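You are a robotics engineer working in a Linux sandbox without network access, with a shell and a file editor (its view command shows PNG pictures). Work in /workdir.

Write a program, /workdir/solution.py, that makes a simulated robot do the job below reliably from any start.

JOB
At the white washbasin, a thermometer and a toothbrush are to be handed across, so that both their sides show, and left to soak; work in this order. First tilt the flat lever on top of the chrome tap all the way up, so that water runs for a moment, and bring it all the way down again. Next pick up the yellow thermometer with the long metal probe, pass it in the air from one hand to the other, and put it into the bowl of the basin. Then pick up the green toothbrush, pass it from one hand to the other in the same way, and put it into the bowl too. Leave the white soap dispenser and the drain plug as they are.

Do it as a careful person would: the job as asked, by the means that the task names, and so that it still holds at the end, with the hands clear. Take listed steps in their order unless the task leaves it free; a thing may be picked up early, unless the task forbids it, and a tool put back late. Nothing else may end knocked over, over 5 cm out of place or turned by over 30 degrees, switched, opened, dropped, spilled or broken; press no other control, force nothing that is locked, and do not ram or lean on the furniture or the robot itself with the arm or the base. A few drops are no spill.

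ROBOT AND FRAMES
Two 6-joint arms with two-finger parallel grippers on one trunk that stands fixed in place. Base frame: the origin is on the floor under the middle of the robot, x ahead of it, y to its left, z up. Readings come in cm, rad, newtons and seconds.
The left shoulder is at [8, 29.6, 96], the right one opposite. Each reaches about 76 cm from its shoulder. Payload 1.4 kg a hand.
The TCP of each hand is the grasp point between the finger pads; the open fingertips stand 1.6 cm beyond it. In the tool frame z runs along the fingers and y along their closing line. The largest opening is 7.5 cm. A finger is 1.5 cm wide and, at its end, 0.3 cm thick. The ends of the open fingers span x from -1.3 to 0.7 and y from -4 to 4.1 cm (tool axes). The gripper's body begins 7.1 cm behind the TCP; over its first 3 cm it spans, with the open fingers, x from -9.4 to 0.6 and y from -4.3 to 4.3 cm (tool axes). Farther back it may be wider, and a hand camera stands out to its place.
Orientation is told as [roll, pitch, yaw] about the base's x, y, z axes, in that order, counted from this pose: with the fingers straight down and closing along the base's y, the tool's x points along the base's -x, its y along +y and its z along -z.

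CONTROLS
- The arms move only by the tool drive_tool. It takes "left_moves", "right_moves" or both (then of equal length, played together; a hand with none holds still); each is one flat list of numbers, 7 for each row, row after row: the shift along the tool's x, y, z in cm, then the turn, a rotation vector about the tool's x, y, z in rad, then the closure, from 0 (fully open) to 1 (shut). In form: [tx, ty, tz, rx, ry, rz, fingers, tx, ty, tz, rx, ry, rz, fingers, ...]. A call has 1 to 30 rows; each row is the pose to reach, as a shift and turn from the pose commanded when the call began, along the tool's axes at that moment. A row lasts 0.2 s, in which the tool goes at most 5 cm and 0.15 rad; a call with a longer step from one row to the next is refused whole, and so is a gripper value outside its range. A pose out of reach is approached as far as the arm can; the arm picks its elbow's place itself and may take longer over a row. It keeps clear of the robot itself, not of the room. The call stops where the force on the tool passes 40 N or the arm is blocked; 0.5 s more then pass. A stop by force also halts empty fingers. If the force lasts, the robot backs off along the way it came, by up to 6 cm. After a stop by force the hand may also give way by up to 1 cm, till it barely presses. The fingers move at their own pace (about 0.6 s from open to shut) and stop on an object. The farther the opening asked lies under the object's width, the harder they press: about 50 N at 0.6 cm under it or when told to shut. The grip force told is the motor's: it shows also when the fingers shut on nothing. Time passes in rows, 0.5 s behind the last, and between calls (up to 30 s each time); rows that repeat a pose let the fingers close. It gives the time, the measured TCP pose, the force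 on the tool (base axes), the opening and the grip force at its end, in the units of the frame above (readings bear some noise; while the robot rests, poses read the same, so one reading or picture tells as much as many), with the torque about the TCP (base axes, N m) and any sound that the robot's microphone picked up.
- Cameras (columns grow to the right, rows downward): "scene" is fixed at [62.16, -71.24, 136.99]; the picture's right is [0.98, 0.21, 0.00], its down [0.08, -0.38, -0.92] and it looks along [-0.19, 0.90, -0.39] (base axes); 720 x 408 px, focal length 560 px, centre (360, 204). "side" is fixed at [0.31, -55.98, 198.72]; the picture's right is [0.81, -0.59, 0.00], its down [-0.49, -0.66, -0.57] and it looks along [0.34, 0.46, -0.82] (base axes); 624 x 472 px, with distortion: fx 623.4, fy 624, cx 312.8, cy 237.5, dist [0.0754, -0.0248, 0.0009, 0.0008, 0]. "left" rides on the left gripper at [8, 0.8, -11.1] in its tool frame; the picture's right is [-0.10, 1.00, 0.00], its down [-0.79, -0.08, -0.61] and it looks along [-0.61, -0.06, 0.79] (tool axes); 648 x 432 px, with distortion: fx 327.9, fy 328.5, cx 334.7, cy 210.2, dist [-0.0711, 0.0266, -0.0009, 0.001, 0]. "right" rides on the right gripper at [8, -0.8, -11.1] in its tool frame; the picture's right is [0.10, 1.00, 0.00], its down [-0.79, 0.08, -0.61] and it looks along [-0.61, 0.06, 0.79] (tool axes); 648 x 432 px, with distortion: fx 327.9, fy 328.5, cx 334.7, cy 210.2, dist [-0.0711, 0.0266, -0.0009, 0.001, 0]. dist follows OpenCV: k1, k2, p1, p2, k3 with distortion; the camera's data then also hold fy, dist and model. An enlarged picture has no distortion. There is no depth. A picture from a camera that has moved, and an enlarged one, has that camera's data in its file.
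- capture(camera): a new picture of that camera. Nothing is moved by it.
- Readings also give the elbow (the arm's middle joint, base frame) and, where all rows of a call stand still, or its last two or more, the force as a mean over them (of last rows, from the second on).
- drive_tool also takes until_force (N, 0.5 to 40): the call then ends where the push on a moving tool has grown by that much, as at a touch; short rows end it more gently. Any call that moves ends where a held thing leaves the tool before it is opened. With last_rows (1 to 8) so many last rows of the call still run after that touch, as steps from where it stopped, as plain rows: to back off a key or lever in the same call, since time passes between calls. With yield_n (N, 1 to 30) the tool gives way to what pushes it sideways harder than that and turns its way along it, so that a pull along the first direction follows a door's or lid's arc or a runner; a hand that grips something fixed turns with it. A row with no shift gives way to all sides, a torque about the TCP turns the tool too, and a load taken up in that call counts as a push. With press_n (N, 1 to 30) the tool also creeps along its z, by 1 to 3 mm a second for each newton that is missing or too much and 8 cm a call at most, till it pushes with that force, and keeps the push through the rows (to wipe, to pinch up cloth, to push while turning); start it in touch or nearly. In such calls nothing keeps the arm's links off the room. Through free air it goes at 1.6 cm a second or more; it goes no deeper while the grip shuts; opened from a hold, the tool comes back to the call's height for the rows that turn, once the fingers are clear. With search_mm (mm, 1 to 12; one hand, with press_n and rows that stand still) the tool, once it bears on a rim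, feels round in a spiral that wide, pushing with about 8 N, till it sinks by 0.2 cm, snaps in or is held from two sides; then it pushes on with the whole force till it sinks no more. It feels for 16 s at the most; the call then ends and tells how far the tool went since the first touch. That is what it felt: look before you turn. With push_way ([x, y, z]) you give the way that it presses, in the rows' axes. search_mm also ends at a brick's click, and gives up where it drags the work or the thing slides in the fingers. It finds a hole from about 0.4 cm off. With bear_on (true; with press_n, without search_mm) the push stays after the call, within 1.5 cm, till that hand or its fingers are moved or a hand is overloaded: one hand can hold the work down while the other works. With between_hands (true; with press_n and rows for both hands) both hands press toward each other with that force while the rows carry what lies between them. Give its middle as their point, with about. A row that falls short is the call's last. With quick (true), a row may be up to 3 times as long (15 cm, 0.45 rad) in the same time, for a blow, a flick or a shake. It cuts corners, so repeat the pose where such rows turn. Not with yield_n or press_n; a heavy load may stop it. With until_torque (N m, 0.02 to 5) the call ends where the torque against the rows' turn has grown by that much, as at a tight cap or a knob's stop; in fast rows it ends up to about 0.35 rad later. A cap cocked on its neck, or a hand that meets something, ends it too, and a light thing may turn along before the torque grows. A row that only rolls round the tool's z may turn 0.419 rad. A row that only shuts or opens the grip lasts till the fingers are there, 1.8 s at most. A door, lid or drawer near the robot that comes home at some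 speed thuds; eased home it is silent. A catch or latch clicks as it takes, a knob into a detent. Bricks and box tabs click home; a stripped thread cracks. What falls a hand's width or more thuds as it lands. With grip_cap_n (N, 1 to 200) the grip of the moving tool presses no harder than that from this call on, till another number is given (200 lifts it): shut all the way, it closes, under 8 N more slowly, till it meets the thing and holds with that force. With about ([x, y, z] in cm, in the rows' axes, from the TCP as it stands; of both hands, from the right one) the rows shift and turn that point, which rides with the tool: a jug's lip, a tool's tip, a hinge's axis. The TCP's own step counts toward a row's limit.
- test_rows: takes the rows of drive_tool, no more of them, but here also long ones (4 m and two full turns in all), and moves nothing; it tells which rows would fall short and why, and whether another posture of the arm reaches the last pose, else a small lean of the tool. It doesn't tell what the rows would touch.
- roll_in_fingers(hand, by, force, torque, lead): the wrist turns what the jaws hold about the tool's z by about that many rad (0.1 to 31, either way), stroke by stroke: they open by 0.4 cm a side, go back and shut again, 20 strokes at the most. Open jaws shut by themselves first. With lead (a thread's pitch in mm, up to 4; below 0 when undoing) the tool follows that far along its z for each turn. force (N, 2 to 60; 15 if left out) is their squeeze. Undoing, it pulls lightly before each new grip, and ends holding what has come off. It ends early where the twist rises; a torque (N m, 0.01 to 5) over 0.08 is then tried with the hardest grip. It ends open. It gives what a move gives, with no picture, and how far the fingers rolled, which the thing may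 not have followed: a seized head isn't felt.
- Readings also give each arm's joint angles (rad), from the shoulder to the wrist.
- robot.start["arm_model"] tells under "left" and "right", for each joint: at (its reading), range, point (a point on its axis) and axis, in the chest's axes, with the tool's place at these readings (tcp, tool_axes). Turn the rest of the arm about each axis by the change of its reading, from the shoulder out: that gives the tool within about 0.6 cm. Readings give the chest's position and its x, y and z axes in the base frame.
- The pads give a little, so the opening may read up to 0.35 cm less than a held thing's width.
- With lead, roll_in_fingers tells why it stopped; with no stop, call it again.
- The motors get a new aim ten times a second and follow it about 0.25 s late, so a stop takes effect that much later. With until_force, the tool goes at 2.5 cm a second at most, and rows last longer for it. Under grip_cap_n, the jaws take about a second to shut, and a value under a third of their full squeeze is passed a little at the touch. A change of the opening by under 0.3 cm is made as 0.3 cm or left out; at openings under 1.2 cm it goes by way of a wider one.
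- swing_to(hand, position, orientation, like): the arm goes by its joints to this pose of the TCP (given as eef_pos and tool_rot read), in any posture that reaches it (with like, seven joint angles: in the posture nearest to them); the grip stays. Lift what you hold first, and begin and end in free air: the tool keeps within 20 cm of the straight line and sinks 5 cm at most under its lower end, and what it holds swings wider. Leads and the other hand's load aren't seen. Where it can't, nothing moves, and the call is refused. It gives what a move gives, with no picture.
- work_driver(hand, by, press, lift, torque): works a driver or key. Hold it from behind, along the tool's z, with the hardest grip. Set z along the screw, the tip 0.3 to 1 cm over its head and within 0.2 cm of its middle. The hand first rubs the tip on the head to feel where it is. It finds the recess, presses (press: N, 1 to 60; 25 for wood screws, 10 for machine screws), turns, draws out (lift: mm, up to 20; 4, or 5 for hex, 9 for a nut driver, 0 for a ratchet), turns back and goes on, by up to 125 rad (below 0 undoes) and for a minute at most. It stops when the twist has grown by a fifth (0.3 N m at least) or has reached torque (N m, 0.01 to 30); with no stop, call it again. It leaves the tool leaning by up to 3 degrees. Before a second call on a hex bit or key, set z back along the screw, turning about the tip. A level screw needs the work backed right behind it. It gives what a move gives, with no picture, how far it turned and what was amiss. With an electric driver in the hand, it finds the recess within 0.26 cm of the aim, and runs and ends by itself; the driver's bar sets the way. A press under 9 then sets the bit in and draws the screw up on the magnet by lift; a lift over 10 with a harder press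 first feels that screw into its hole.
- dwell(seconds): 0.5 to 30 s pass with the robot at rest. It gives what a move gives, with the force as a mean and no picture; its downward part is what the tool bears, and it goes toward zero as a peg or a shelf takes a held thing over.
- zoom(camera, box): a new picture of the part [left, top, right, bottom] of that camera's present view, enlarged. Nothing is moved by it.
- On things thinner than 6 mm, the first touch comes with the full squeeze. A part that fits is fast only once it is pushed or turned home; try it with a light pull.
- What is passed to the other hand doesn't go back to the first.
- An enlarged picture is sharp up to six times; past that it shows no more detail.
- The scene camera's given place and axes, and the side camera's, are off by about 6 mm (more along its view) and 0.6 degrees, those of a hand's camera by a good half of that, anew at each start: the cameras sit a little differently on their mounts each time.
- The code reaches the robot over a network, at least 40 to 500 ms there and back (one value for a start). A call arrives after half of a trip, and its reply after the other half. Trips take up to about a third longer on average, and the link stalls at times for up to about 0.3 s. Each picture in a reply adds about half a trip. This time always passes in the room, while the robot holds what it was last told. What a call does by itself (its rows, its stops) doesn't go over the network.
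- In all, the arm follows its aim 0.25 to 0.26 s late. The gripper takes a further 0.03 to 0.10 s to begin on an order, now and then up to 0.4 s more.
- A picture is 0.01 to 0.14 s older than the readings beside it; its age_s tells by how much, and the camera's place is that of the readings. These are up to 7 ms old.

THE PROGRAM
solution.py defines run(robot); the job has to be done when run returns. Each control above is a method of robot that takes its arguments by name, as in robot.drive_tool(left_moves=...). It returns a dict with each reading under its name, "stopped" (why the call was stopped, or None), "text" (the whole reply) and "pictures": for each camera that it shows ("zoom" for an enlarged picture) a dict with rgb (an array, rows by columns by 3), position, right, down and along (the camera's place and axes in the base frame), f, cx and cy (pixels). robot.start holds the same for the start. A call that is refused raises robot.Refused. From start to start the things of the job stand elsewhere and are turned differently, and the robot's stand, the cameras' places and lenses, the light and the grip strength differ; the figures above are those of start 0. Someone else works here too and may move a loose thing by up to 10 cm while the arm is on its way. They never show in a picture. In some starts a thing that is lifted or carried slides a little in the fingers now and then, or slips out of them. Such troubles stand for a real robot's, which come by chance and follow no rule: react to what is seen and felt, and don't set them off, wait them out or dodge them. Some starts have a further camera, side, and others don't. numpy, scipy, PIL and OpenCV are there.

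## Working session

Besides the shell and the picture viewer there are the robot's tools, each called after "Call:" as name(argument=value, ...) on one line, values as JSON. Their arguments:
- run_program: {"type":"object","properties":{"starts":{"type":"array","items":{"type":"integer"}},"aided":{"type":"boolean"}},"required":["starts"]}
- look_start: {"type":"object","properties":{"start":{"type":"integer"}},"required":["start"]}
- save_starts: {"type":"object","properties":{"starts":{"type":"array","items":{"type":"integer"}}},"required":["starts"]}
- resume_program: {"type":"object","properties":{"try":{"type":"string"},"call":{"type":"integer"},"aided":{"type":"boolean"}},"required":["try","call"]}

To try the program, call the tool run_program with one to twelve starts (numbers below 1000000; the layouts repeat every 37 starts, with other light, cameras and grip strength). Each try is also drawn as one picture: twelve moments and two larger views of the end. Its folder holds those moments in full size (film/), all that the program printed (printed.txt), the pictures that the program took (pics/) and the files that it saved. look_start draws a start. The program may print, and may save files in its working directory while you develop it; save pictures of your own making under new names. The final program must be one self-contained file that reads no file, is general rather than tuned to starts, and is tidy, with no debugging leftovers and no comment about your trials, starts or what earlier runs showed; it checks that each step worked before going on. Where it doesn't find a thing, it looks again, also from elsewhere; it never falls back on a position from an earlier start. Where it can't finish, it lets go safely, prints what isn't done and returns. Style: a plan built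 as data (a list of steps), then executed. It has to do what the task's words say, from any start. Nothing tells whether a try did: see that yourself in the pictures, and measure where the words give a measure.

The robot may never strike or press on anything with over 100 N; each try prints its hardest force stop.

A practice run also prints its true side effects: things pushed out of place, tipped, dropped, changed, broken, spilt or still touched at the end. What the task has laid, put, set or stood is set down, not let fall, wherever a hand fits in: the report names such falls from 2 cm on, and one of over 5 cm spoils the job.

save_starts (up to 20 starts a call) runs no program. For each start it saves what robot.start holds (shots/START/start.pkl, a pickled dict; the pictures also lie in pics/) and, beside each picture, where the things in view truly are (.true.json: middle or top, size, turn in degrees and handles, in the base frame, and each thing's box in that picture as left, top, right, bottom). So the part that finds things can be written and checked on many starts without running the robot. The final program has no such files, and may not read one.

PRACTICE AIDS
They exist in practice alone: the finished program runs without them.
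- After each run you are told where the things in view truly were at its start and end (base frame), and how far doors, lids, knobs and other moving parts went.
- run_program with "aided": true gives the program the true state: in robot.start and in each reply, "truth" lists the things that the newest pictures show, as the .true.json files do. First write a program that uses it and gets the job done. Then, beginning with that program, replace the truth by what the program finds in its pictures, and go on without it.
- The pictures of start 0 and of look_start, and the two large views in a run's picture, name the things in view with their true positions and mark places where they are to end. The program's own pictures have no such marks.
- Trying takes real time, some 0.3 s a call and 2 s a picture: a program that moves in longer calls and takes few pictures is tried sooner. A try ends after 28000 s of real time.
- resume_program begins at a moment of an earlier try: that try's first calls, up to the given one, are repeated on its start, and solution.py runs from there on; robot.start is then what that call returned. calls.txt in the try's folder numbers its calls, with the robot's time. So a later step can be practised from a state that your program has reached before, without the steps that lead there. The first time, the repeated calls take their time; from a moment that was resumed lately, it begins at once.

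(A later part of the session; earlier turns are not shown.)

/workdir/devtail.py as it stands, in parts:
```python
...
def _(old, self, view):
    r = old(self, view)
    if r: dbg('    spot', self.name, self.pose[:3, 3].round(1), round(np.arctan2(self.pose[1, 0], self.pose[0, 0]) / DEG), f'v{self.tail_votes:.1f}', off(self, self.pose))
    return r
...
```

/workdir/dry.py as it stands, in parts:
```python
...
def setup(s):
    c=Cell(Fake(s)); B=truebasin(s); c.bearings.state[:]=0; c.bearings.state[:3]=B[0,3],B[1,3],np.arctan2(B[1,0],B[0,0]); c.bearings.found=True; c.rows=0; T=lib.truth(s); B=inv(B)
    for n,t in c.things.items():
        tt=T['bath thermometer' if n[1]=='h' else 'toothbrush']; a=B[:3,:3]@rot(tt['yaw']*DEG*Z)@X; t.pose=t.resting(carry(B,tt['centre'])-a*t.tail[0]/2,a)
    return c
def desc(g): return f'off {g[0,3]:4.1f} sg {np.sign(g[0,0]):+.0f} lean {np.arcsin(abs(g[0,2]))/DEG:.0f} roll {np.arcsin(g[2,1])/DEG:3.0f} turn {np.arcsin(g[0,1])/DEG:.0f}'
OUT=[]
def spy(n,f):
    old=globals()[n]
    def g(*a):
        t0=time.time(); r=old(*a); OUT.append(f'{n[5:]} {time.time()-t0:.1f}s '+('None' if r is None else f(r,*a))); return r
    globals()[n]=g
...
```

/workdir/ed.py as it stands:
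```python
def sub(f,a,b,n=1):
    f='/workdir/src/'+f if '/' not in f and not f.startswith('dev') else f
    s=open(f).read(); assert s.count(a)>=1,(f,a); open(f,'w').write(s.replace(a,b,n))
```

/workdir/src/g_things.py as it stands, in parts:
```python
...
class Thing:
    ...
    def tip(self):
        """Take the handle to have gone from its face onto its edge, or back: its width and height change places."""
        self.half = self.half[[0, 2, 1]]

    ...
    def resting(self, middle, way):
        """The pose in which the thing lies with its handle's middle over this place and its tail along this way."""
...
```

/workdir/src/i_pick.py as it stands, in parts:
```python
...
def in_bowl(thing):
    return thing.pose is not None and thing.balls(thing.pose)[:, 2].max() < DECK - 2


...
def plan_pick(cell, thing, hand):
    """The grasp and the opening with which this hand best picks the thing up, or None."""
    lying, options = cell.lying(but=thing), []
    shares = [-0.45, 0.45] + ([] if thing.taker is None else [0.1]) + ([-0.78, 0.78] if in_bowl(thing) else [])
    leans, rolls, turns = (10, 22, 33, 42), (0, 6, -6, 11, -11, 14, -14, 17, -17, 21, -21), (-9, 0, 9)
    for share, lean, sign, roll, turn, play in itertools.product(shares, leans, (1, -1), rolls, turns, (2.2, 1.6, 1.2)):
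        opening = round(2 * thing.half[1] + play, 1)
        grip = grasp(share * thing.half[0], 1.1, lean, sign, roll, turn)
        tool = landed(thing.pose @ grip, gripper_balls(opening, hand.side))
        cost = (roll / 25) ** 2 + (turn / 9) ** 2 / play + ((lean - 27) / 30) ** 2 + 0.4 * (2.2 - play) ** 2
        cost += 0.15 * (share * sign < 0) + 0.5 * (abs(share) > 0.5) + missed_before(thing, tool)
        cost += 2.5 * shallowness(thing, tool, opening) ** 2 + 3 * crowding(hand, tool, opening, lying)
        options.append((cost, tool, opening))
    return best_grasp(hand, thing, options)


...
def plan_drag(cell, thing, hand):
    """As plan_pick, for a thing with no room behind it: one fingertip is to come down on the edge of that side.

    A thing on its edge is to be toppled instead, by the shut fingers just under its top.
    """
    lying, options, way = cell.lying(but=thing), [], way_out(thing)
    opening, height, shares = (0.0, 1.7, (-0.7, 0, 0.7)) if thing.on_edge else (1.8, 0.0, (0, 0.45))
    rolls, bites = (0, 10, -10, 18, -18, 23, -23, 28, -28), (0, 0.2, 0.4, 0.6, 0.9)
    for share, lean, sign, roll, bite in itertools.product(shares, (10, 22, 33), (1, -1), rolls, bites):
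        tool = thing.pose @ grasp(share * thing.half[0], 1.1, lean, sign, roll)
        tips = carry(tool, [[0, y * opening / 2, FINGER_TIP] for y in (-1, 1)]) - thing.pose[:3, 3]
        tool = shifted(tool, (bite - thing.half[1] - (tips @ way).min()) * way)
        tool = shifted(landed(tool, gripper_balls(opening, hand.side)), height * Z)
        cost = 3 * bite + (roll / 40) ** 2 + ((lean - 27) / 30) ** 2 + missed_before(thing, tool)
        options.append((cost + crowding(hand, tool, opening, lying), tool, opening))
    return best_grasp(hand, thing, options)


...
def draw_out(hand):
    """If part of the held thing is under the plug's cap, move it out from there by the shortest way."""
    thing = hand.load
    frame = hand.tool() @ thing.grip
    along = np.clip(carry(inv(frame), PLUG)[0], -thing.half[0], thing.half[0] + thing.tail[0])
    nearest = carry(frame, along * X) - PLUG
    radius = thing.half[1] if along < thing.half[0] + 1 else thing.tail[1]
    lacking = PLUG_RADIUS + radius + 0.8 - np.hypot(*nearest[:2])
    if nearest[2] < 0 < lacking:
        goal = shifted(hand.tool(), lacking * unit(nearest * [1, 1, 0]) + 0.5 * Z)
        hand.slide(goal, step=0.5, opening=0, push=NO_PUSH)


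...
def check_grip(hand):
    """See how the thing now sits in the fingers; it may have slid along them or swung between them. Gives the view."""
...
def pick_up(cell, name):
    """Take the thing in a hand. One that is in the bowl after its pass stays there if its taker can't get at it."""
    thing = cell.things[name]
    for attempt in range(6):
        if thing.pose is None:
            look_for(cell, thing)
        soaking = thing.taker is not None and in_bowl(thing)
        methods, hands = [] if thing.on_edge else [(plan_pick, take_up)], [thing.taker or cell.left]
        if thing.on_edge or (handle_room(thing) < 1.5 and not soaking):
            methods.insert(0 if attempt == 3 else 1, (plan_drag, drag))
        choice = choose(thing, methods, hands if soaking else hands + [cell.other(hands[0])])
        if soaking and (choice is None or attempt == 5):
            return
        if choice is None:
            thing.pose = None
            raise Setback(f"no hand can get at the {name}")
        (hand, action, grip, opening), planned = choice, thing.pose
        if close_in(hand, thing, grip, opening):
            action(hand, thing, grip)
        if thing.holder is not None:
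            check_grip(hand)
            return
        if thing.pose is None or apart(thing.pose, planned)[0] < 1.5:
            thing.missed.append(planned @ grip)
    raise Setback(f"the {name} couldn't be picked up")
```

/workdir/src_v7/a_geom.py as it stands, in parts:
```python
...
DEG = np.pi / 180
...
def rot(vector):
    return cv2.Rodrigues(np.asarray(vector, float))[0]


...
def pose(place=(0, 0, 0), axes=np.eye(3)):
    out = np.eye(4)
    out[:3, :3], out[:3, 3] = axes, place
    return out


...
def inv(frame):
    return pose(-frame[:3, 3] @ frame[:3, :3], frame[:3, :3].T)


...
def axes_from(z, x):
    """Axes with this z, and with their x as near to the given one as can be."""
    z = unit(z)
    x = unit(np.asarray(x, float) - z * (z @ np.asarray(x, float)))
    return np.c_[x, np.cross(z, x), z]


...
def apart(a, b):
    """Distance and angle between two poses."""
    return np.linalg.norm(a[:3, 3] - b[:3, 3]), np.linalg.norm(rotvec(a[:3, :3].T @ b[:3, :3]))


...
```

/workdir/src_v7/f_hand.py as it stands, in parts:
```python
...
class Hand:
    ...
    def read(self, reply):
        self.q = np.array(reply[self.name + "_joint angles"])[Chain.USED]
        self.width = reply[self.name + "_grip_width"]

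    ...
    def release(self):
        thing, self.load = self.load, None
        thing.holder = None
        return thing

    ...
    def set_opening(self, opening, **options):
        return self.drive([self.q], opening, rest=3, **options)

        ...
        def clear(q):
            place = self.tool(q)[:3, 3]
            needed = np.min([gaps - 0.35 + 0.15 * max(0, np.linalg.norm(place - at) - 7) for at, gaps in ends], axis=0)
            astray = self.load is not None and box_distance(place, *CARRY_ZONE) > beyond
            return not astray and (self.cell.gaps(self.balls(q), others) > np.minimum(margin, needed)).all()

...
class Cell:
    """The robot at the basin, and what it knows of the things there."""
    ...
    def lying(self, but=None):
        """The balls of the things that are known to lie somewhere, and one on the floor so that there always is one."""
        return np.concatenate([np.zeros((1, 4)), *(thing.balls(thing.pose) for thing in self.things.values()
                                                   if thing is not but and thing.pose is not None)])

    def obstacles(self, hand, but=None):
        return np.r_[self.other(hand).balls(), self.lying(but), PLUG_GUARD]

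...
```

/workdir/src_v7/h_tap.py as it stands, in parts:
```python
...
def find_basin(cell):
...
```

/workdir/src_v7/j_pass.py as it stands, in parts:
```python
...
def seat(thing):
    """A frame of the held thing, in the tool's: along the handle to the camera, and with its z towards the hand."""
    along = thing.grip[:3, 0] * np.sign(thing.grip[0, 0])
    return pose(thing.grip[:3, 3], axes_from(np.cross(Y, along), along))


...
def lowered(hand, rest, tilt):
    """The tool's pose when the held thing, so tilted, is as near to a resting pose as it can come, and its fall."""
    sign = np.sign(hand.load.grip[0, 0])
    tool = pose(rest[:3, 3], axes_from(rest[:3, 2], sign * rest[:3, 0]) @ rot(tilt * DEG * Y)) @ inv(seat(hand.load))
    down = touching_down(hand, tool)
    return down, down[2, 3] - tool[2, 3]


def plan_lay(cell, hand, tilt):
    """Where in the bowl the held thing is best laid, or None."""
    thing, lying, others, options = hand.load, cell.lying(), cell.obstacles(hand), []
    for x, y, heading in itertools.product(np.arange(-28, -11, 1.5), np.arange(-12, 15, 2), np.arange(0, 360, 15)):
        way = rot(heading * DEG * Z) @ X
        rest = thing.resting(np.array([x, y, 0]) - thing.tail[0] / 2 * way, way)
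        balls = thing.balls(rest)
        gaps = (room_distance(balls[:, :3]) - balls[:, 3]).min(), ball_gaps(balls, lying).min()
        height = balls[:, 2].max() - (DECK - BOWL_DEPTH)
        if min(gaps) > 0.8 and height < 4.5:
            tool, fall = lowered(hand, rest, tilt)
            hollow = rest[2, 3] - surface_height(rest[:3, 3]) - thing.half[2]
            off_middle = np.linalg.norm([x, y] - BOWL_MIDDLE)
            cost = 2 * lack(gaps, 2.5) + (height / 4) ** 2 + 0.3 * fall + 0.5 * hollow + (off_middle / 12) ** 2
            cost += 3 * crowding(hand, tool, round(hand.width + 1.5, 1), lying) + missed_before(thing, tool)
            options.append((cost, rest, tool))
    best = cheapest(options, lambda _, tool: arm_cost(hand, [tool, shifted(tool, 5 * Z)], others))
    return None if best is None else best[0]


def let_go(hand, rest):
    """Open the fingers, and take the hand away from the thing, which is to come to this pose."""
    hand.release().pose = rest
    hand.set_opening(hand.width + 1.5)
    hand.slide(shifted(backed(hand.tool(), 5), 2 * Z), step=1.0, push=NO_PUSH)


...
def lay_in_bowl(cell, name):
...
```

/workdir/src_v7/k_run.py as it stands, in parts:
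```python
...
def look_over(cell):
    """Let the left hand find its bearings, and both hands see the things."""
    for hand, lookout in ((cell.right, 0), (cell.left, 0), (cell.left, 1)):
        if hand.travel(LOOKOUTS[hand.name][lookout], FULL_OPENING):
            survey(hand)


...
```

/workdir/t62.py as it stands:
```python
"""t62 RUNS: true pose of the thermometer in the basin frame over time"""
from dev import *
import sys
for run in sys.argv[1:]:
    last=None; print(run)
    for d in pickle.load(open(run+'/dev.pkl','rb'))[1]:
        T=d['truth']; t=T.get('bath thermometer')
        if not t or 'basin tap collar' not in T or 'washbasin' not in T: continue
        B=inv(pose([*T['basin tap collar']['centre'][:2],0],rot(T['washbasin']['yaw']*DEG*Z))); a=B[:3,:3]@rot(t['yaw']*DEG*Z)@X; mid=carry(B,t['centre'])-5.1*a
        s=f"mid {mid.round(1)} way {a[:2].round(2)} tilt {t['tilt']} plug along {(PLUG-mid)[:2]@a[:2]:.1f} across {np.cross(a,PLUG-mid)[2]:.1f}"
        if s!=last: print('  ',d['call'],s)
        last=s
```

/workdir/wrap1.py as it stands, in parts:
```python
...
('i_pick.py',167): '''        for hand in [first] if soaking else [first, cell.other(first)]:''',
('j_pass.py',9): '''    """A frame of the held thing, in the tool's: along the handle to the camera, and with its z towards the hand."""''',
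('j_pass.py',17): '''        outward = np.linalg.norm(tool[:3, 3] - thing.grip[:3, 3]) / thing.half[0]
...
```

```bash
cd /workdir && python3 - <<'E'
from ed import sub
sub('devtail.py', '''f'v{self.tail_votes:.1f}', off''', '''f'v{self.tail_votes:.1f}', 'EDGE' * int(self.on_edge), off''')
E
grep -v "look\|settle" runs/027_start214/dbg.txt | cut -c1-170 | sed -n '12,75p'; python3 t62.py runs/027_start214 runs/027_start280
```

```text
    spot thermometer [ 0.8 11.9 86.4] 90 v6.5 err [0.03 0.1  0.1 ] yaw 0 tilt 2
    spot toothbrush [-4.7 13.4 86.3] 90 v5.4 err [ 0.02  0.   -0.31] yaw 0 tilt 0
    spot thermometer [ 0.8 11.7 86.4] 90 v8.5 err [-0.01 -0.07  0.09] yaw -0 tilt 2
    spot toothbrush [-4.8 13.1 86.3] 90 v6.6 err [-0.07 -0.25 -0.3 ] yaw 0 tilt 0
  close_in left True
  grip 18 left 1.9 -> 2.62 49.2 at [ 0.55 14.27 87.7 ] moved [-0.01 -0.05  0.02] F [-0.   1.8  4. ]
  take_up left True
    fit hand 0.92 [0.02 0.08 0.01] [10.  1. -1.] err [-0.01  0.01  0.03] yaw 0 tilt 1
STEP pass_across thermometer call 20 t 37.6
  plan_pass 0.2s [-20.8   9.7  93. ] x[-0.97  0.19  0.18] z[-0.21 -0.97 -0.11]
DROP at [-8.72 11.93 92.01] 21
  RAISED Setback('the thermometer slipped out of the fingers') 
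STEP make_safe call 23 t 47.2
  grip 25 left 7.5 -> 7.5 0.0 at [-8.97 35.05 96.  ] moved [ 0.08  0.09 -0.01] F [ 0.9 -2.5  0.2]
STEP pick_up thermometer call 25 t 52.0
    spot thermometer [-15.6   3.7  77.1] 112 v0.1 err [ 0.31 -0.12 -0.15] yaw -1 tilt 81
    spot toothbrush [-4.2 13.5 86.2] 87 v7.6 err [ 0.72  0.06 -0.45] yaw -3 tilt 0
  plan_pick 1.8s ('[2.5 0.2 0.6] x[ 0.84 -0.1  -0.53] z[-0.54 -0.16 -0.82]', np.float64(4.8))
    spot thermometer [-15.9   3.7  77.4] 112 v1.2 err [ 0.04 -0.18  0.16] yaw -1 tilt 81
  close_in left False
  plan_drag 0.6s ('[0.6 0.9 1.7] x[ 0.84 -0.09 -0.54] z[-0.54 -0.15 -0.83]', 0.0)
    spot thermometer [-15.8   3.7  77.4] 112 v1.8 err [ 0.17 -0.19  0.31] yaw -1 tilt 81
    spot thermometer [-15.9   3.9  77.6] 113 v2.3 err [0.01 0.06 0.55] yaw -0 tilt 81
  close_in left True
    spot thermometer [-15.3   3.6  77.3] 108 v2.9 err [ 0.02 -0.02  0.44] yaw 1 tilt 81
  drag left 
  plan_drag 0.9s ('[3.6 0.9 1.6] x[ 0.84 -0.09 -0.54] z[-0.54 -0.15 -0.83]', 0.0)
    spot thermometer [-15.4   3.6  77.5] 107 v3.3 err [-0.01 -0.02  0.35] yaw -0 tilt 81
    spot thermometer [-15.4   3.8  77.6] 107 v3.7 err [-0.05  0.14  0.59] yaw 0 tilt 81
  close_in left True
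    spot thermometer [-14.2   3.3  77.4] 102 v4.1 err [-0.13  0.09  0.58] yaw 2 tilt 79
  drag left 
  plan_drag 1.2s ('[3.7 1.2 1.4] x[ 0.84 -0.21 -0.5 ] z[-0.54 -0.33 -0.77]', 0.0)
    spot thermometer [-14.2   3.1  77.6] 102 v4.5 err [-0.2  -0.14  0.37] yaw 2 tilt 79
    spot thermometer [-14.1   2.9  77.4] 103 v4.7 err [-0.12 -0.32  0.27] yaw 3 tilt 79
  close_in left True
    spot thermometer [-12.9   2.4  77.4] 94 v5.0 err [ 0.06 -0.4   0.22] yaw 2 tilt 79
  drag left 
  plan_drag 1.1s ('[3.6 1.  1.8] x[ 0.84 -0.17 -0.52] z[-0.54 -0.26 -0.8 ]', 0.0)
    spot thermometer [-12.7   2.7  77.6] 93 v5.3 err [ 0.3  -0.13  0.27] yaw 1 tilt 79
    spot thermometer [-12.6   2.8  77.4] 95 v5.6 err [ 0.22 -0.02  0.39] yaw 3 tilt 79
  close_in left True
    spot thermometer [-12.2   1.9  77.6] 91 v5.9 err [-0.22 -0.1   0.49] yaw 2 tilt 79
  drag left 
  plan_drag 1.0s ('[0.7 1.1 1.8] x[ 0.84 -0.21 -0.5 ] z[-0.54 -0.33 -0.77]', 0.0)
    spot thermometer [-12.2   2.   77.8] 90 v6.0 err [-0.13  0.03  0.51] yaw 1 tilt 79
    spot thermometer [-12.2   2.   77.7] 90 v6.1 err [-0.17  0.    0.37] yaw 1 tilt 79
  close_in left True
    spot thermometer [-13.    1.6  77.7] 87 v6.4 err [ 0.01 -0.11  0.18] yaw -0 tilt 79
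  drag left 
  RAISED Setback("the thermometer couldn't be picked up") 
STEP make_safe call 80 t 161.9
  grip 82 left 7.5 -> 7.44 0.0 at [-9.09 35.2  96.12] moved [-0.14  0.12  0.03] F [ 0.7 -3.   0.2]
STEP pick_up thermometer call 82 t 172.9
  plan_drag 1.6s ('[3.4 1.1 1.7] x[ 0.93 -0.12 -0.36] z[-0.37 -0.29 -0.88]', 0.0)
    spot thermometer [-12.9   1.6  77.5] 88 v6.7 err [ 0.04 -0.15  0.3 ] yaw 1 tilt 79
    spot toothbrush [-3.9 12.4 86.3] 89 v7.6 err [ 0.87 -0.95 -0.33] yaw -1 tilt 0
    spot thermometer [-12.7   1.3  77.4] 89 v6.9 err [ 0.08 -0.4   0.23] yaw 2 tilt 79
  close_in left True
    spot thermometer [-12.9   1.5  77.4] 88 v7.3 err [ 0.05 -0.2   0.31] yaw 1 tilt 79
    spot toothbrush [-4.  12.5 86.3] 90 v7.7 err [ 0.79 -0.9  -0.33] yaw -0 tilt 0
  drag left 
  plan_drag 1.4s ('[0.7 1.  2. ] x[ 0.84 -0.17 -0.52] z[-0.54 -0.26 -0.8 ]', 0.0)
    spot thermometer [-12.9   1.8  77.7] 88 v7.7 err [-0.03  0.08  0.49] yaw 1 tilt 79
runs/027_start214
   3 mid [ 0.8 11.8 86.3] way [-0.  1.] tilt 2 plug along -13.8 across 18.4
   20 mid [-1.5 12.  88.9] way [0.02 1.  ] tilt 1 plug along -14.3 across 15.9
   27 mid [-15.9   3.9  77.3] way [-0.39  0.92] tilt 81 plug along -4.7 across 3.9
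   38 mid [-15.3   3.6  77.3] way [-0.29  0.96] tilt 81 plug along -4.7 across 3.9
   49 mid [-14.2   3.2  77.4] way [-0.17  0.98] tilt 79 plug along -4.5 across 4.3
   58 mid [-13.1   2.8  77.5] way [-0.03  1.  ] tilt 79 plug along -4.7 across 4.7
   69 mid [-12.1   2.   77.6] way [0.02 1.  ] tilt 79 plug along -4.1 across 5.5
   80 mid [-13.    1.7  77.5] way [0.05 1.  ] tilt 79 plug along -3.9 across 4.5
   102 mid [-13.4   0.8  77.3] way [0.05 1.  ] tilt 79 plug along -3.1 across 4.1
   111 mid [-12.6   0.2  77.4] way [0.02 1.  ] tilt 79 plug along -2.3 across 5.0
   121 mid [-13.4  -0.6  77.2] way [-0.03  1.  ] tilt 79 plug along -1.3 across 4.3
   131 mid [-12.7  -1.3  77.4] way [0.07 1.  ] tilt 80 plug along -1.1 across 4.9
   142 mid [-13.6  -1.4  77.2] way [0.07 1.  ] tilt 80 plug along -0.9 across 4.0
   175 mid [-13.6  -2.2  77.3] way [0.21 0.98] tilt 81 plug along -0.7 across 4.0
runs/027_start280
   3 mid [ 0.8  8.8 86.3] way [-0.  1.] tilt 2 plug along -10.8 across 18.5
   30 mid [ 2.2  9.8 86.3] way [0.03 1.  ] tilt 2 plug along -12.5 across 19.4
   42 mid [ 0.7  9.9 89. ] way [-0.1   0.99] tilt 9 plug along -9.9 across 19.5
   49 mid [-18.2   3.3  77.3] way [-0.83  0.56] tilt 171 plug along -3.4 across 4.1
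   67 mid [-18.1   6.2  80. ] way [-0.81  0.59] tilt 171 plug along -5.2 across 6.4
   69 mid [-20.1   6.7  93.4] way [-0.56  0.83] tilt 109 plug along -8.5 across 2.9
   71 mid [-20.    6.7  93.4] way [-0.56  0.83] tilt 109 plug along -8.5 across 3.0
   85 mid [-19.9   6.8  93.4] way [-0.56  0.83] tilt 109 plug along -8.6 across 3.1
   87 mid [-25.7  -4.9  80.5] way [-0.  1.] tilt 21 plug along 2.9 across -8.0
   93 mid [-24.4  -5.   76.5] way [-0.  1.] tilt 6 plug along 3.0 across -6.7
```

```bash
cd /workdir && grep -v "look\|settle" runs/027_start280/dbg.txt | cut -c1-150 | sed -n '1,60p'; ls runs/027_start280
```

```text
STEP find_basin call 0 t 0
    spot thermometer [ 1.2  8.7 86.3] 90 v1.3 err [ 0.42 -0.05  0.01] yaw -0 tilt 2
    spot toothbrush [-4.1 10.4 86.2] 88 v1.3 err [ 0.62  0.03 -0.42] yaw -2 tilt 0
    spot thermometer [ 1.1  8.7 86.3] 89 v2.4 err [ 0.35 -0.03  0.04] yaw -1 tilt 2
    spot toothbrush [-4.2 10.4 86.2] 88 v2.7 err [ 0.61  0.03 -0.45] yaw -2 tilt 0
    spot toothbrush [-4.6  9.5 86.3] 90 v3.2 err [ 0.05 -0.88 -0.32] yaw 0 tilt 0
    spot thermometer [ 0.8  8.3 86.4] 90 v3.3 err [-0.02 -0.5   0.1 ] yaw 0 tilt 2
    spot toothbrush [-4.7  9.6 86.3] 90 v4.8 err [-0.03 -0.71 -0.32] yaw -0 tilt 0
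STEP pick_up thermometer call 9 t 19.5
  plan_pick 1.6s ('[2.5 0.2 1.4] x[ 0.84 -0.1  -0.53] z[-0.54 -0.16 -0.82]', np.float64(4.2))
    spot thermometer [ 0.9  8.7 86.4] 90 v4.3 err [-0.01 -0.11  0.09] yaw 0 tilt 2
    spot toothbrush [-1.8 15.2 86.3] 90 v0.4 err [-0.29 -0.25 -0.01] yaw 0 tilt 101
  close_in left False
  plan_pick 1.1s ('[-1.2  0.2  1.2] x[ 0.74  0.05 -0.67] z[-0.65 -0.18 -0.74]', np.float64(4.2))
    spot thermometer [ 0.8  8.4 86.4] 90 v4.9 err [-0.01 -0.32  0.08] yaw -0 tilt 2
    spot toothbrush [-1.8 14.9 86.3] 90 v0.5 err [-0.27 -0.57 -0.  ] yaw -0 tilt 101
    spot thermometer [-0.   9.9 87. ] 89 v0.5 err [-0.81  1.17  0.88] yaw -1 tilt 2
    spot toothbrush [-1.9 14.9 86.3] 90 v0.5 err [-0.37 -0.54  0.03] yaw -0 tilt 101
  close_in left False
  plan_pick 1.6s ('[-1.2  0.2  0.7] x[ 0.74  0.05 -0.67] z[-0.65 -0.18 -0.74]', np.float64(4.8))
  grip 19 left 4.8 -> 4.81 0.0 at [-1.3  12.52 91.7 ] moved [ 0.06  0.07 -0.02] F [ 2.2 -6.   0. ]
    spot thermometer [ 0.8  8.4 86.4] 90 v0.9 err [-0.02 -0.33  0.1 ] yaw 0 tilt 2
    spot toothbrush [-1.8 15.1 86.3] 90 v0.6 err [-0.25 -0.52 -0.01] yaw 0 tilt 101
  close_in left False
  plan_drag 0.5s ('[2.5 1.1 1.3] x[ 0.84 -0.26 -0.48] z[-0.54 -0.39 -0.74]', 1.8)
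    spot thermometer [ 0.8  8.4 86.4] 90 v1.1 err [-0.08 -0.4   0.11] yaw 0 tilt 2
    spot toothbrush [-1.9 15.  86.3] 90 v0.6 err [-0.33 -0.54 -0.  ] yaw 0 tilt 101
    spot thermometer [ 0.9  8.7 86.4] 90 v1.4 err [ 0.01 -0.11  0.11] yaw 0 tilt 2
    spot toothbrush [-1.8 15.  86.3] 91 v0.6 err [-0.24 -0.56  0.  ] yaw 1 tilt 101
  close_in left True
    spot thermometer [ 2.2  9.9 86.3] 88 v0.7 err [0.   0.11 0.08] yaw 0 tilt 2
    spot toothbrush [-2.  15.6 86.3] 90 v0.6 err [-0.27  0.05 -0.  ] yaw 0 tilt 91
  drag left 
  plan_pick 1.2s ('[2.5 0.3 1.5] x[ 0.85  0.   -0.53] z[-0.51 -0.29 -0.81]', np.float64(4.2))
  grip 32 left 4.2 -> 4.22 0.1 at [ 0.17 15.44 92.81] moved [-0.11 -0.03  0.01] F [-0.9 -1.8  0.4]
    spot thermometer [ 2.1  9.5 86.4] 88 v2.6 err [-0.05 -0.35  0.07] yaw -0 tilt 2
    spot toothbrush [-2.1 15.  86.3] 90 v0.6 err [-0.34 -0.54 -0.01] yaw -0 tilt 91
    spot thermometer [ 2.1  9.4 86.4] 88 v3.5 err [-0.01 -0.42  0.05] yaw -0 tilt 2
    spot toothbrush [-2.1 14.9 86.3] 90 v0.6 err [-0.32 -0.62 -0.02] yaw -0 tilt 91
  close_in left True
  grip 40 left 1.9 -> 2.48 51.6 at [ 1.97 11.91 87.81] moved [-0.02 -0.02  0.25] F [-1.6  2.3  2.8]
  take_up left True
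    fit hand 0.95 [-0.04  0.04 -0.12] [ 4. -1. -0.] err [-0.07 -0.21 -0.04] yaw -0 tilt 9
STEP pass_across thermometer call 42 t 82.7
  plan_pass 0.4s [-20.2   9.9  93. ] x[-0.92  0.35  0.18] z[-0.37 -0.92 -0.12]
DROP at [-16.35  12.55  95.17] 43
   ! 44 None ['heard: thud']
  RAISED Setback('the thermometer slipped out of the fingers') 
STEP make_safe call 45 t 94.0
  grip 47 left 7.5 -> 7.51 0.1 at [-8.81 34.92 96.21] moved [0.   0.   0.03] F [ 1.3 -2.8  0.8]
STEP pick_up thermometer call 47 t 99.2
    spot toothbrush [-1.6 15.6 86.2] 88 v1.3 err [ 0.28  0.04 -0.13] yaw -2 tilt 91
    spot thermometer [-18.4   2.7  76.7] 144 v0.9 err [-0.07 -0.44 -0.12] yaw -2 tilt 171
    spot toothbrush [-2.  15.1 86.3] 89 v1.7 err [-0.21 -0.45 -0.03] yaw -1 tilt 91
  plan_pick 3.7s ('[ 2.5 -0.2  0.9] x[ 0.84  0.13 -0.53] z[-0.54  0.2  -0.81]', np.float64(4.2))
    spot thermometer [-18.7   3.   77.4] 146 v1.5 err [-0.53 -0.32  0.48] yaw -0 tilt 171
  close_in left False
  plan_pick 4.6s ('[ 2.5 -0.3  0.4] x[ 0.84  0.2  -0.51] z[-0.54  0.3  -0.78]', np.float64(4.8))
  grip 56 left 4.8 -> 4.81 0.0 at [-22.47   7.39  82.61] moved [ 0.    0.04 -0.03] F [-0.6 -8.4 -0.6]
    spot thermometer [-18.4   3.6  77.4] 146 v2.2 err [-0.24  0.3   0.49] yaw -0 tilt 171
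calls.txt
dbg.txt
dev.pkl
film
film.png
pics
printed.txt
solution.py
```

```bash
cd /workdir && python3 - <<'E'
import json,glob
f=sorted(glob.glob('shots/*/pics/*left*.true.json'))[:40]
for g in f:
    d=json.load(open(g)); d=d if isinstance(d,list) else d.get('things',d)
    r=[t for t in d if 'thermometer' in t['name']]
    if len(r)>1: print(r); break
E
grep -n "def lack" -A4 src/a_geom.py; sed -n 1,36p src/c_arm.py; diff src_v7/i_pick.py src/i_pick.py
```

```text
[{'name': 'bath thermometer', 'centre': [59.5, 14.1, 86.3], 'size': [18.8, 2.6, 1.4], 'yaw': 120.0, 'tilt': 2, 'foot_top_z': [85.5, 87.1], 'box': [265, 354, 342, 384]}, {'name': 'bath thermometer button', 'centre': [63.4, 7.1, 87.3], 'moves': 'slides', 'axis': [-0.02, -0.02, -1.0], 'now': -0.0, 'shut_open': [0.0, 0.3]}]
116:def lack(gaps, wanted):
117-    """A cost for gaps that are smaller than wanted: 1 for each that is just closed."""
118-    return np.sum(np.maximum(0, 1 - np.divide(gaps, wanted)) ** 2)
# ---------------------------------------------------------------- the arm's shape and kinematics

FINGER_TIP = 1.6
FULL_OPENING = 7.5
FINGER_PROFILE = np.array([  # along the tool's z: z, the back edge's x, thickness
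    [1.6, -0.65, 0.3], [0.4, -1.8, 0.5], [-1.0, -3.2, 0.8], [-2.5, -4.7, 1.25], [-4.0, -6.4, 1.85],
    [-5.0, -8.5, 2.3], [-5.8, -9.4, 2.7], [-7.2, -9.4, 2.7]])
FINGER_EDGE = 0.65


def camera_ball(side, behind=0.0):
    """The camera in its hand's tool frame; it sits off the middle, towards the hand's own side."""
    return [8.6, 0.8 * side, -12.1 - behind, 1.9]


def finger_points(opening, sign):
    points = [(x, sign * (opening / 2 + y), z) for z, back, thick in FINGER_PROFILE for y in (0, thick)
              for x in np.linspace(back, FINGER_EDGE, 2 + int(-back / 2.5))]
    return np.array(points)


def finger_gap(tool, other):
    """How far the fingers of two hands that close along one line keep from each other."""
    z = np.linspace(-4, FINGER_TIP, 29)
    edges = np.r_[np.interp(z, *FINGER_PROFILE[::-1, :2].T), np.full(len(z), FINGER_EDGE)]
    outline = np.c_[edges, 0 * edges, np.r_[z, z], 0 * edges]
    return ball_gaps(carry_balls(tool, outline), carry_balls(other, outline)).min()


def gripper_hulls(opening):
    body = np.array(list(itertools.product((-9.4, FINGER_EDGE), (-4.5, 4.5), (-7, -9))))
    return [finger_points(opening, 1), finger_points(opening, -1), body]


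@functools.lru_cache(maxsize=64)
def gripper_balls(opening, side):
106,107c106,111
<     """As plan_pick, for a thing with no room behind it: one fingertip is to come down on the edge of that side."""
<     lying, options, way, opening = cell.lying(but=thing), [], way_out(thing), 1.8
---
>     """As plan_pick, for a thing with no room behind it: one fingertip is to come down on the edge of that side.
> 
>     A thing on its edge is to be toppled instead, by the shut fingers just under its top.
>     """
>     lying, options, way = cell.lying(but=thing), [], way_out(thing)
>     opening, height, shares = (0.0, 1.7, (-0.7, 0, 0.7)) if thing.on_edge else (1.8, 0.0, (0, 0.45))
109c113
<     for share, lean, sign, roll, bite in itertools.product((0, 0.45), (10, 22, 33), (1, -1), rolls, bites):
---
>     for share, lean, sign, roll, bite in itertools.product(shares, (10, 22, 33), (1, -1), rolls, bites):
113c117
<         tool = landed(tool, gripper_balls(opening, hand.side))
---
>         tool = shifted(landed(tool, gripper_balls(opening, hand.side)), height * Z)
121c125
<     planned, neighbours = thing.pose, hand.cell.lying(but=thing)
---
>     planned, on_edge, neighbours = thing.pose, thing.on_edge, hand.cell.lying(but=thing)
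131c135
<         if shift > 1.5 or turn > 10 * DEG or now > 2 * before + 0.3:
---
>         if shift > 1.5 or turn > 10 * DEG or now > 2 * before + 0.3 or thing.on_edge != on_edge:
195c199,200
<     feeling = NO_PUSH if in_bowl(thing) else -1.5 * way
---
>     feeling = NO_PUSH if in_bowl(thing) or thing.on_edge else -1.5 * way
>     bearing = NO_PUSH if thing.on_edge else -3 * Z
197,198c202,203
<     hand.slide(tool, step=0.4, push=feeling - 3 * Z, rest=2)
<     hand.slide(shifted(tool, 2.5 * way), step=0.3, push=-3 * Z)
---
>     hand.slide(tool, step=0.4, push=feeling + bearing, rest=2)
>     hand.slide(shifted(tool, 2.5 * way), step=0.3, push=bearing)
199a205,206
>     if thing.on_edge:
>         thing.tip()
233,239c240,244
<         methods, hands = [(plan_pick, take_up)], [thing.taker or cell.left]
<         if not soaking:
<             hands.append(cell.other(hands[0]))
<             if handle_room(thing) < 1.5:
<                 methods.insert(0 if attempt == 3 else 1, (plan_drag, drag))
<         choice = choose(thing, methods, hands)
<         if choice is None and soaking:
---
>         methods, hands = [] if thing.on_edge else [(plan_pick, take_up)], [thing.taker or cell.left]
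>         if thing.on_edge or (handle_room(thing) < 1.5 and not soaking):
>             methods.insert(0 if attempt == 3 else 1, (plan_drag, drag))
>         choice = choose(thing, methods, hands if soaking else hands + [cell.other(hands[0])])
>         if soaking and (choice is None or attempt == 5):
```

```bash
cd /workdir && cp src_v7/i_pick.py src/i_pick.py && python3 - <<'E'
from ed import sub
sub('i_pick.py', '''    shares = [-0.45, 0.45] + ([] if thing.taker is None else [0.1]) + ([-0.78, 0.78] if in_bowl(thing) else [])
''', '''    shares = [-0.45, 0.45] + ([] if thing.taker is None else [0.1]) + ([-0.78, 0.78] if in_bowl(thing) else [])
    if thing.on_edge:  # the fingers then close on its faces, and must keep off the button
        shares = [0.1, 0.45, 0.78]
''')
sub('i_pick.py', '''    planned, neighbours = thing.pose, hand.cell.lying(but=thing)
''', '''    planned, on_edge, neighbours = thing.pose, thing.on_edge, hand.cell.lying(but=thing)
''')
sub('i_pick.py', '''        if shift > 1.5 or turn > 10 * DEG or now > 2 * before + 0.3:''', '''        if shift > 1.5 or turn > 10 * DEG or now > 2 * before + 0.3 or thing.on_edge != on_edge:''')
sub('i_pick.py', '''    """Take the thing in a hand. One that is in the bowl after its pass stays there if its taker can't get at it."""
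''', '''    """Take the thing in a hand. One that stands on its edge is first laid on its face.

    One that is in the bowl after its pass stays there if its taker can't get at it.
    """
''')
sub('i_pick.py', '''        if choice is None and soaking:
''', '''        if soaking and (choice is None or attempt == 5):
''')
sub('i_pick.py', '''        if thing.holder is not None:
            check_grip(hand)
            return
        if thing.pose is None or apart(thing.pose, planned)[0] < 1.5:
            thing.missed.append(planned @ grip)
''', '''        if thing.holder is None:
            if thing.pose is None or apart(thing.pose, planned)[0] < 1.5:
                thing.missed.append(planned @ grip)
        elif thing.on_edge and not soaking:
            lay_in_bowl(cell, name)
        else:
            check_grip(hand)
            return
''')
sub('j_pass.py', '''    """The tool's pose when the held thing, so tilted, is as near to a resting pose as it can come, and its fall."""
    sign = np.sign(hand.load.grip[0, 0])
    tool = pose(rest[:3, 3], axes_from(rest[:3, 2], sign * rest[:3, 0]) @ rot(tilt * DEG * Y)) @ inv(seat(hand.load))
''', '''    """The tool's pose when the held thing, so tilted, is as near to a resting pose as it can come, and its fall.

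    A thing that is held on its edge is rolled so far that it will sink onto its face.
    """
    sign, roll = np.sign(hand.load.grip[0, 0]), hand.load.on_edge * hand.side * 40 * DEG
    axes = axes_from(rest[:3, 2], sign * rest[:3, 0]) @ rot(tilt * DEG * Y) @ rot(roll * X)
    tool = pose(rest[:3, 3], axes) @ inv(seat(hand.load))
''')
sub('j_pass.py', '''    hand.release().pose = rest
    hand.set_opening(hand.width + 1.5)
''', '''    thing = hand.release()
    thing.pose = rest
    if thing.on_edge:
        thing.tip()
    hand.set_opening(hand.width + 1.5)
''')
E
cat dry.py | head -70
```

```text
exec(open("/workdir/dev.py").read())
import sys
class Fake:
    class Refused(Exception): pass
    def __init__(s,n): s.start=pickle.load(open(f'shots/{n}/start.pkl','rb'))
def drive(self,path,opening=None,push=None,rest=1):
    self.q=self.aim=list(path)[-1]; self.cell.rows+=len(list(path))
    if opening is not None: self.opening=opening; self.width=opening if opening>getattr(self.cell,'w',0)-0.6 else self.cell.w
    return True
Hand.drive=drive
def survey(hand,view=None): return list(hand.cell.things.values())
def check_grip(hand,at_basin=True): return True
Hand.look=lambda self,at_basin=True:None
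Thing.fit=lambda self,g,s,v:(g,1)
Cell.call=lambda *a,**k:None
def setup(s):
    c=Cell(Fake(s)); B=truebasin(s); c.bearings.state[:]=0; c.bearings.state[:3]=B[0,3],B[1,3],np.arctan2(B[1,0],B[0,0]); c.bearings.found=True; c.rows=0; T=lib.truth(s); B=inv(B)
    for n,t in c.things.items():
        tt=T['bath thermometer' if n[1]=='h' else 'toothbrush']; a=B[:3,:3]@rot(tt['yaw']*DEG*Z)@X; t.pose=t.resting(carry(B,tt['centre'])-a*t.tail[0]/2,a)
    return c
def desc(g): return f'off {g[0,3]:4.1f} sg {np.sign(g[0,0]):+.0f} lean {np.arcsin(abs(g[0,2]))/DEG:.0f} roll {np.arcsin(g[2,1])/DEG:3.0f} turn {np.arcsin(g[0,1])/DEG:.0f}'
OUT=[]
def spy(n,f):
    old=globals()[n]
    def g(*a):
        t0=time.time(); r=old(*a); OUT.append(f'{n[5:]} {time.time()-t0:.1f}s '+('None' if r is None else f(r,*a))); return r
    globals()[n]=g
spy('plan_pick',lambda r,c,t,h:f'{h.name[0]} {t.pose[:2,3].round(1)} {desc(r[0])} w{r[1]}')
spy('plan_pass',lambda r,c,t:f'{r[:3,3].round()}')
spy('plan_lay',lambda r,c,h,t:f'{carry(r,h.load.tail[0]/2*X).round(1)} {np.arctan2(r[1,0],r[0,0])/DEG:.0f} t{t} f{lowered(h,r,t)[1]:.1f}')
_t=Hand.travel
def travel(self,goal,*a,**k):
    r=_t(self,goal,*a,**k)
    if not r: OUT.append(f'FAIL {self.name} {goal[:3,3].round()} ik={self.solve(goal) is not None}')
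    return r
Hand.travel=travel
def job(c,names=None):
    for n in names or c.things:
        c.w=2*c.things[n].half[1]
        try: pick_up(c,n); pass_across(c,n); lay_in_bowl(c,n)
        except Setback as e: OUT.append('STUCK '+str(e))
        print('   ',' | '.join(OUT)); OUT.clear()
if __name__=='__main__':
  for s in map(int,sys.argv[1:]):
    c=setup(s); print(s); find_basin(c); look_over(c); job(c,os.environ.get('N','').split()); stand_back(c)
```

```bash
cd /workdir && cat > t64.py <<'E'
"""t64 STARTS: dry run with the thermometer on its edge in the bowl"""
import sys
_a=sys.argv; __name__='x'; exec(open('/workdir/dry.py').read())
Cell.w=property(lambda c:2*c.things['thermometer'].half[1],lambda c,v:None)
CASES=[(-17.8,5.2,-.6,.8),(-19.3,5.6,-.48,.87),(-14.2,1.1,.17,-.98),(-16.7,2.3,-.87,.5),(-15.9,3.9,-.39,.92),(-13.6,-2.2,.21,.98),(-16,9,.3,-.95)]
for s in map(int,_a[1:]):
  for x,y,a,b in CASES:
    c=setup(s); find_basin(c); look_over(c); t=c.things['thermometer']; t.tip(); t.pose=t.resting(np.array([x,y,0]),np.array([a,b,0])); print(s,x,y)
    try: pick_up(c,'thermometer')
    except Setback as e: OUT.append('STUCK '+str(e))
    print('   ',' | '.join(OUT)[:420]); OUT.clear()
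E
(timeout 500 python3 t64.py 0 > o1.txt 2>&1 &); timeout 500 python3 t64.py 29 > o2.txt 2>&1; sleep 15; cat o1.txt o2.txt
```

```text
0 -17.8 5.2
    pick 2.3s l [-17.8   5.2] off  2.5 sg +1 lean 33 roll  -6 turn 0 w3.6 | lay 6.3s [-15.9   4.   77.8] 165 t0 f0.4 | pick 2.1s l [-11.1   2.7] off  2.7 sg +1 lean 33 roll -17 turn 0 w4.8
0 -19.3 5.6
    pick 1.7s l [-19.3   5.6] off  2.5 sg +1 lean 33 roll  -6 turn 9 w3.6 | lay 4.3s [-15.9   4.   77.8] 165 t0 f0.4 | pick 2.0s l [-11.1   2.7] off  2.7 sg +1 lean 33 roll -17 turn 0 w4.8
0 -14.2 1.1
    pick 1.5s None | pick 1.6s None | STUCK no hand can get at the thermometer
0 -16.7 2.3
    pick 1.5s l [-16.7   2.3] off  3.9 sg +1 lean 30 roll -14 turn -9 w3.6 | lay 3.9s [-15.9   4.   77.8] 165 t0 f0.4 | pick 2.0s l [-11.1   2.7] off  2.7 sg +1 lean 33 roll -17 turn 0 w4.8
0 -15.9 3.9
    pick 1.6s l [-15.9   3.9] off  1.1 sg +1 lean 41 roll  -0 turn 9 w3.6 | lay 3.8s [-28.    4.   77.7] 105 t0 f0.9 | pick 2.5s l [-26.7  -0.9] off  2.7 sg +1 lean 42 roll -17 turn 0 w4.8
0 -13.6 -2.2
    pick 1.6s None | pick 1.6s r [-13.6  -2.2] off  4.1 sg +1 lean 42 roll  17 turn -0 w2.6 | lay 4.7s [-11.5   2.   77.6] 90 t0 f0.6 | pick 2.4s None | pick 2.6s None | STUCK no hand can get at the thermometer
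0 -16 9
    pick 2.1s l [-16.   9.] off  1.4 sg -1 lean 32 roll   6 turn -9 w3.6 | lay 3.9s [-25.   -2.   77.1] -60 t0 f0.6 | pick 3.0s None | pick 1.8s r [-27.6   2.4] off  1.5 sg -1 lean 22 roll  -6 turn -0 w4.8
29 -17.8 5.2
    pick 2.3s l [-17.8   5.2] off  2.5 sg +1 lean 33 roll  -0 turn 0 w3.6 | lay 6.2s [-15.9   4.   77.8] 165 t0 f0.4 | pick 2.0s l [-11.1   2.7] off  2.7 sg +1 lean 33 roll -11 turn -0 w4.8
29 -19.3 5.6
    pick 1.5s l [-19.3   5.6] off  1.0 sg +1 lean 33 roll  -0 turn -0 w3.6 | lay 3.7s [-19.    6.   77.2] 165 t0 f0.6 | pick 2.0s l [-14.1   4.7] off -1.2 sg +1 lean 42 roll  -6 turn -0 w4.8
29 -14.2 1.1
    pick 1.5s None | pick 1.4s None | STUCK no hand can get at the thermometer
29 -16.7 2.3
    pick 1.5s l [-16.7   2.3] off  3.9 sg +1 lean 32 roll  -6 turn -9 w3.6 | lay 4.1s [-28.    6.   78.1] 105 t0 f0.5 | pick 2.0s l [-26.7   1.1] off  2.5 sg +1 lean 33 roll -11 turn 0 w4.8
29 -15.9 3.9
    pick 1.4s l [-15.9   3.9] off  2.5 sg +1 lean 33 roll   6 turn -0 w3.6 | lay 3.6s [-15.9   4.   77.8] 165 t0 f0.4 | pick 2.0s l [-11.1   2.7] off  2.7 sg +1 lean 33 roll -11 turn -0 w4.8
29 -13.6 -2.2
    pick 1.7s None | pick 1.6s r [-13.6  -2.2] off  4.1 sg +1 lean 42 roll  11 turn -0 w2.6 | lay 3.8s [-11.5   2.   77.6] 90 t0 f0.7 | pick 2.4s None | pick 2.4s r [-11.5  -3.1] off -3.1 sg +1 lean 10 roll  21 turn 0 w4.2
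29 -16 9
    pick 1.6s l [-16.   9.] off  0.0 sg -1 lean 22 roll  14 turn -0 w3.6 | lay 3.8s [-23.5  -4.   77.2] -45 t0 f0.5 | pick 2.4s l [-27.1  -0.4] off  1.4 sg -1 lean 29 roll -21 turn 8 w4.8
```

```bash
cd /workdir && cp src_v7/j_pass.py src/j_pass.py && python3 - <<'E'
from ed import sub
sub('j_pass.py', '''    thing = hand.load
    fingers = gripper_balls''', '''    thing = hand.load
    fingers = gripper_balls''')
sub('j_pass.py', '''    """Where in the bowl the held thing is best laid, or None."""
    thing, lying, others, options = hand.load, cell.lying(), cell.obstacles(hand), []
    for x, y, heading in itertools.product(np.arange(-28, -11, 1.5), np.arange(-12, 15, 2), np.arange(0, 360, 15)):
        way = rot(heading * DEG * Z) @ X
        rest = thing.resting(np.array([x, y, 0]) - thing.tail[0] / 2 * way, way)
''', '''    """Where in the bowl the held thing is best laid, or None. One on its edge is rolled, so as to sink on its face."""
    thing, lying, others, options = hand.load, cell.lying(), cell.obstacles(hand), []
    places = itertools.product(np.arange(-28, -11, 1.5), np.arange(-12, 15, 2), np.arange(0, 360, 15))
    for (x, y, heading), roll in itertools.product(places, (-40, 40) if thing.on_edge else (0,)):
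        way = rot(heading * DEG * Z) @ X
        rest = thing.resting(np.array([x, y, 0]) - thing.tail[0] / 2 * way, way) @ pose(axes=rot(roll * DEG * X))
''')
sub('j_pass.py', '''    hand.release().pose = rest
    hand.set_opening(hand.width + 1.5)
''', '''    thing = hand.release()
    thing.pose = rest
    if thing.on_edge:
        thing.tip()
    hand.set_opening(hand.width + 1.5)
''')
sub('i_pick.py', '''    rolls, bites = (0, 10, -10, 18, -18, 23, -23, 28, -28), (0, 0.2, 0.4, 0.6, 0.9)
    for share, lean, sign, roll, bite in itertools.product((0, 0.45), (10, 22, 33), (1, -1), rolls, bites):
''', '''    shares = (-0.7, 0, 0.7) if thing.on_edge else (0, 0.45)
    rolls, bites = (0, 10, -10, 18, -18, 23, -23, 28, -28), (0, 0.2, 0.4, 0.6, 0.9)
    for share, lean, sign, roll, bite in itertools.product(shares, (10, 22, 33), (1, -1), rolls, bites):
''')
sub('./dry.py', '''spy('plan_pass',''', '''spy('plan_drag',lambda r,c,t,h:f'{h.name[0]} {desc(r[0])} y{r[0][1,3]:.1f}')
spy('plan_pass',''')
sub('./dry.py', ''' t{t} f{''', ''' r{np.arcsin(r[2,1])/DEG:.0f} t{t} f{''')
E
(timeout 500 python3 t64.py 0 > o1.txt 2>&1 &); timeout 500 python3 t64.py 29 > o2.txt 2>&1; sleep 25; cat o1.txt o2.txt
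```

```text
0 -17.8 5.2
    pick 1.9s l [-17.8   5.2] off  2.5 sg +1 lean 33 roll  -6 turn 0 w3.6 | lay 7.8s [-20.5   4.   77. ] 30 r-40 t0 f0.6 | pick 2.2s l [-24.9   1.5] off  2.5 sg +1 lean 33 roll   0 turn 0 w4.2
0 -19.3 5.6
    pick 1.6s l [-19.3   5.6] off  2.5 sg +1 lean 33 roll  -6 turn 9 w3.6 | lay 8.6s [-20.5   4.   77. ] 30 r-40 t0 f0.7 | pick 1.9s l [-24.9   1.5] off  2.5 sg +1 lean 33 roll   0 turn 0 w4.2
0 -14.2 1.1
    pick 1.6s None | pick 1.6s None | drag 0.7s None | drag 0.6s r off -3.6 sg -1 lean 33 roll   0 turn -0 y0.2 | pick 1.9s None | pick 2.1s None | drag 0.9s None | drag 0.7s r off -3.6 sg -1 lean 33 roll  28 turn -0 y-0.5 | pick 2.9s None | pick 2.0s None | drag 1.1s None | drag 1.0s r off -3.6 sg -1 lean 33 roll   0 turn -0 y0.2 | drag 1.0s None | drag 0.8s r off -3.6 sg -1 lean 33 roll  28 turn -0 y-0.5 | pick 2.4s No
0 -16.7 2.3
    pick 2.8s l [-16.7   2.3] off  3.9 sg +1 lean 30 roll -14 turn -9 w3.6 | lay 8.9s [-20.5   4.   77. ] 30 r-40 t0 f0.6 | pick 3.8s l [-24.9   1.5] off  2.5 sg +1 lean 33 roll   0 turn 0 w4.2
0 -15.9 3.9
    pick 2.6s l [-15.9   3.9] off  1.1 sg +1 lean 41 roll  -0 turn 9 w3.6 | lay 11.0s [-20.5   4.   77. ] 30 r-40 t0 f0.8 | pick 3.0s l [-24.9   1.5] off  2.5 sg +1 lean 33 roll   0 turn 0 w4.2
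0 -13.6 -2.2
    pick 2.6s None | pick 3.4s r [-13.6  -2.2] off  4.1 sg +1 lean 42 roll  17 turn -0 w2.6 | lay 10.4s [-26.5   2.   77.2] 105 r40 t0 f0.6 | pick 3.2s l [-25.2  -2.9] off  2.7 sg +1 lean 42 roll   6 turn -0 w4.2
0 -16 9
    pick 3.6s l [-16.   9.] off  1.4 sg -1 lean 32 roll   6 turn -9 w3.6 | lay 13.2s [-22.    2.   76.9] -135 r40 t0 f0.8 | pick 3.2s l [-18.4   5.6] off  1.5 sg -1 lean 22 roll   0 turn -0 w4.2
29 -17.8 5.2
    pick 1.8s l [-17.8   5.2] off  2.5 sg +1 lean 33 roll  -0 turn 0 w3.6 | lay 8.3s [-20.5   4.   77. ] 30 r-40 t0 f0.8 | pick 2.3s l [-24.9   1.5] off  2.5 sg +1 lean 33 roll   0 turn 0 w4.2
29 -19.3 5.6
    pick 1.5s l [-19.3   5.6] off  1.0 sg +1 lean 33 roll  -0 turn -0 w3.6 | lay 8.6s [-19.    6.   77.2] 30 r-40 t0 f0.8 | pick 2.1s l [-23.4   3.5] off  2.5 sg +1 lean 33 roll   0 turn -0 w4.2
29 -14.2 1.1
    pick 1.5s None | pick 1.6s None | drag 0.7s l off -3.6 sg -1 lean 33 roll  18 turn -0 y-0.2 | pick 1.9s None | pick 2.0s None | drag 0.8s l off -3.6 sg -1 lean 33 roll  18 turn -0 y-0.2 | pick 2.3s None | pick 1.9s None | drag 0.8s l off -3.6 sg -1 lean 33 roll  18 turn -0 y-0.2 | drag 1.3s l off -3.6 sg -1 lean 33 roll  18 turn -0 y-0.2 | pick 2.6s None | pick 2.6s None | drag 0.8s l off -3.6 sg -1 lean 33 roll  18 
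29 -16.7 2.3
    pick 2.4s l [-16.7   2.3] off  3.9 sg +1 lean 32 roll  -6 turn -9 w3.6 | lay 9.6s [-20.5   4.   77. ] 30 r-40 t0 f0.8 | pick 3.1s l [-24.9   1.5] off  2.5 sg +1 lean 33 roll   0 turn 0 w4.2
29 -15.9 3.9
    pick 2.9s l [-15.9   3.9] off  2.5 sg +1 lean 33 roll   6 turn -0 w3.6 | lay 9.2s [-20.5   4.   77. ] 30 r-40 t0 f0.8 | pick 2.2s l [-24.9   1.5] off  2.5 sg +1 lean 33 roll   0 turn 0 w4.2
29 -13.6 -2.2
    pick 2.1s None | pick 2.3s r [-13.6  -2.2] off  4.1 sg +1 lean 42 roll  11 turn -0 w2.6 | lay 13.3s [-26.5   2.   77.2] 105 r40 t0 f0.7 | pick 3.3s l [-25.2  -2.9] off  2.7 sg +1 lean 42 roll   6 turn -0 w4.2
29 -16 9
    pick 3.2s l [-16.   9.] off  0.0 sg -1 lean 22 roll  14 turn -0 w3.6 | lay 13.1s [-22.    2.   76.8] -120 r40 t0 f0.7 | pick 3.8s l [-19.4   6.4] off  1.5 sg -1 lean 22 roll  -6 turn -0 w4.2
```

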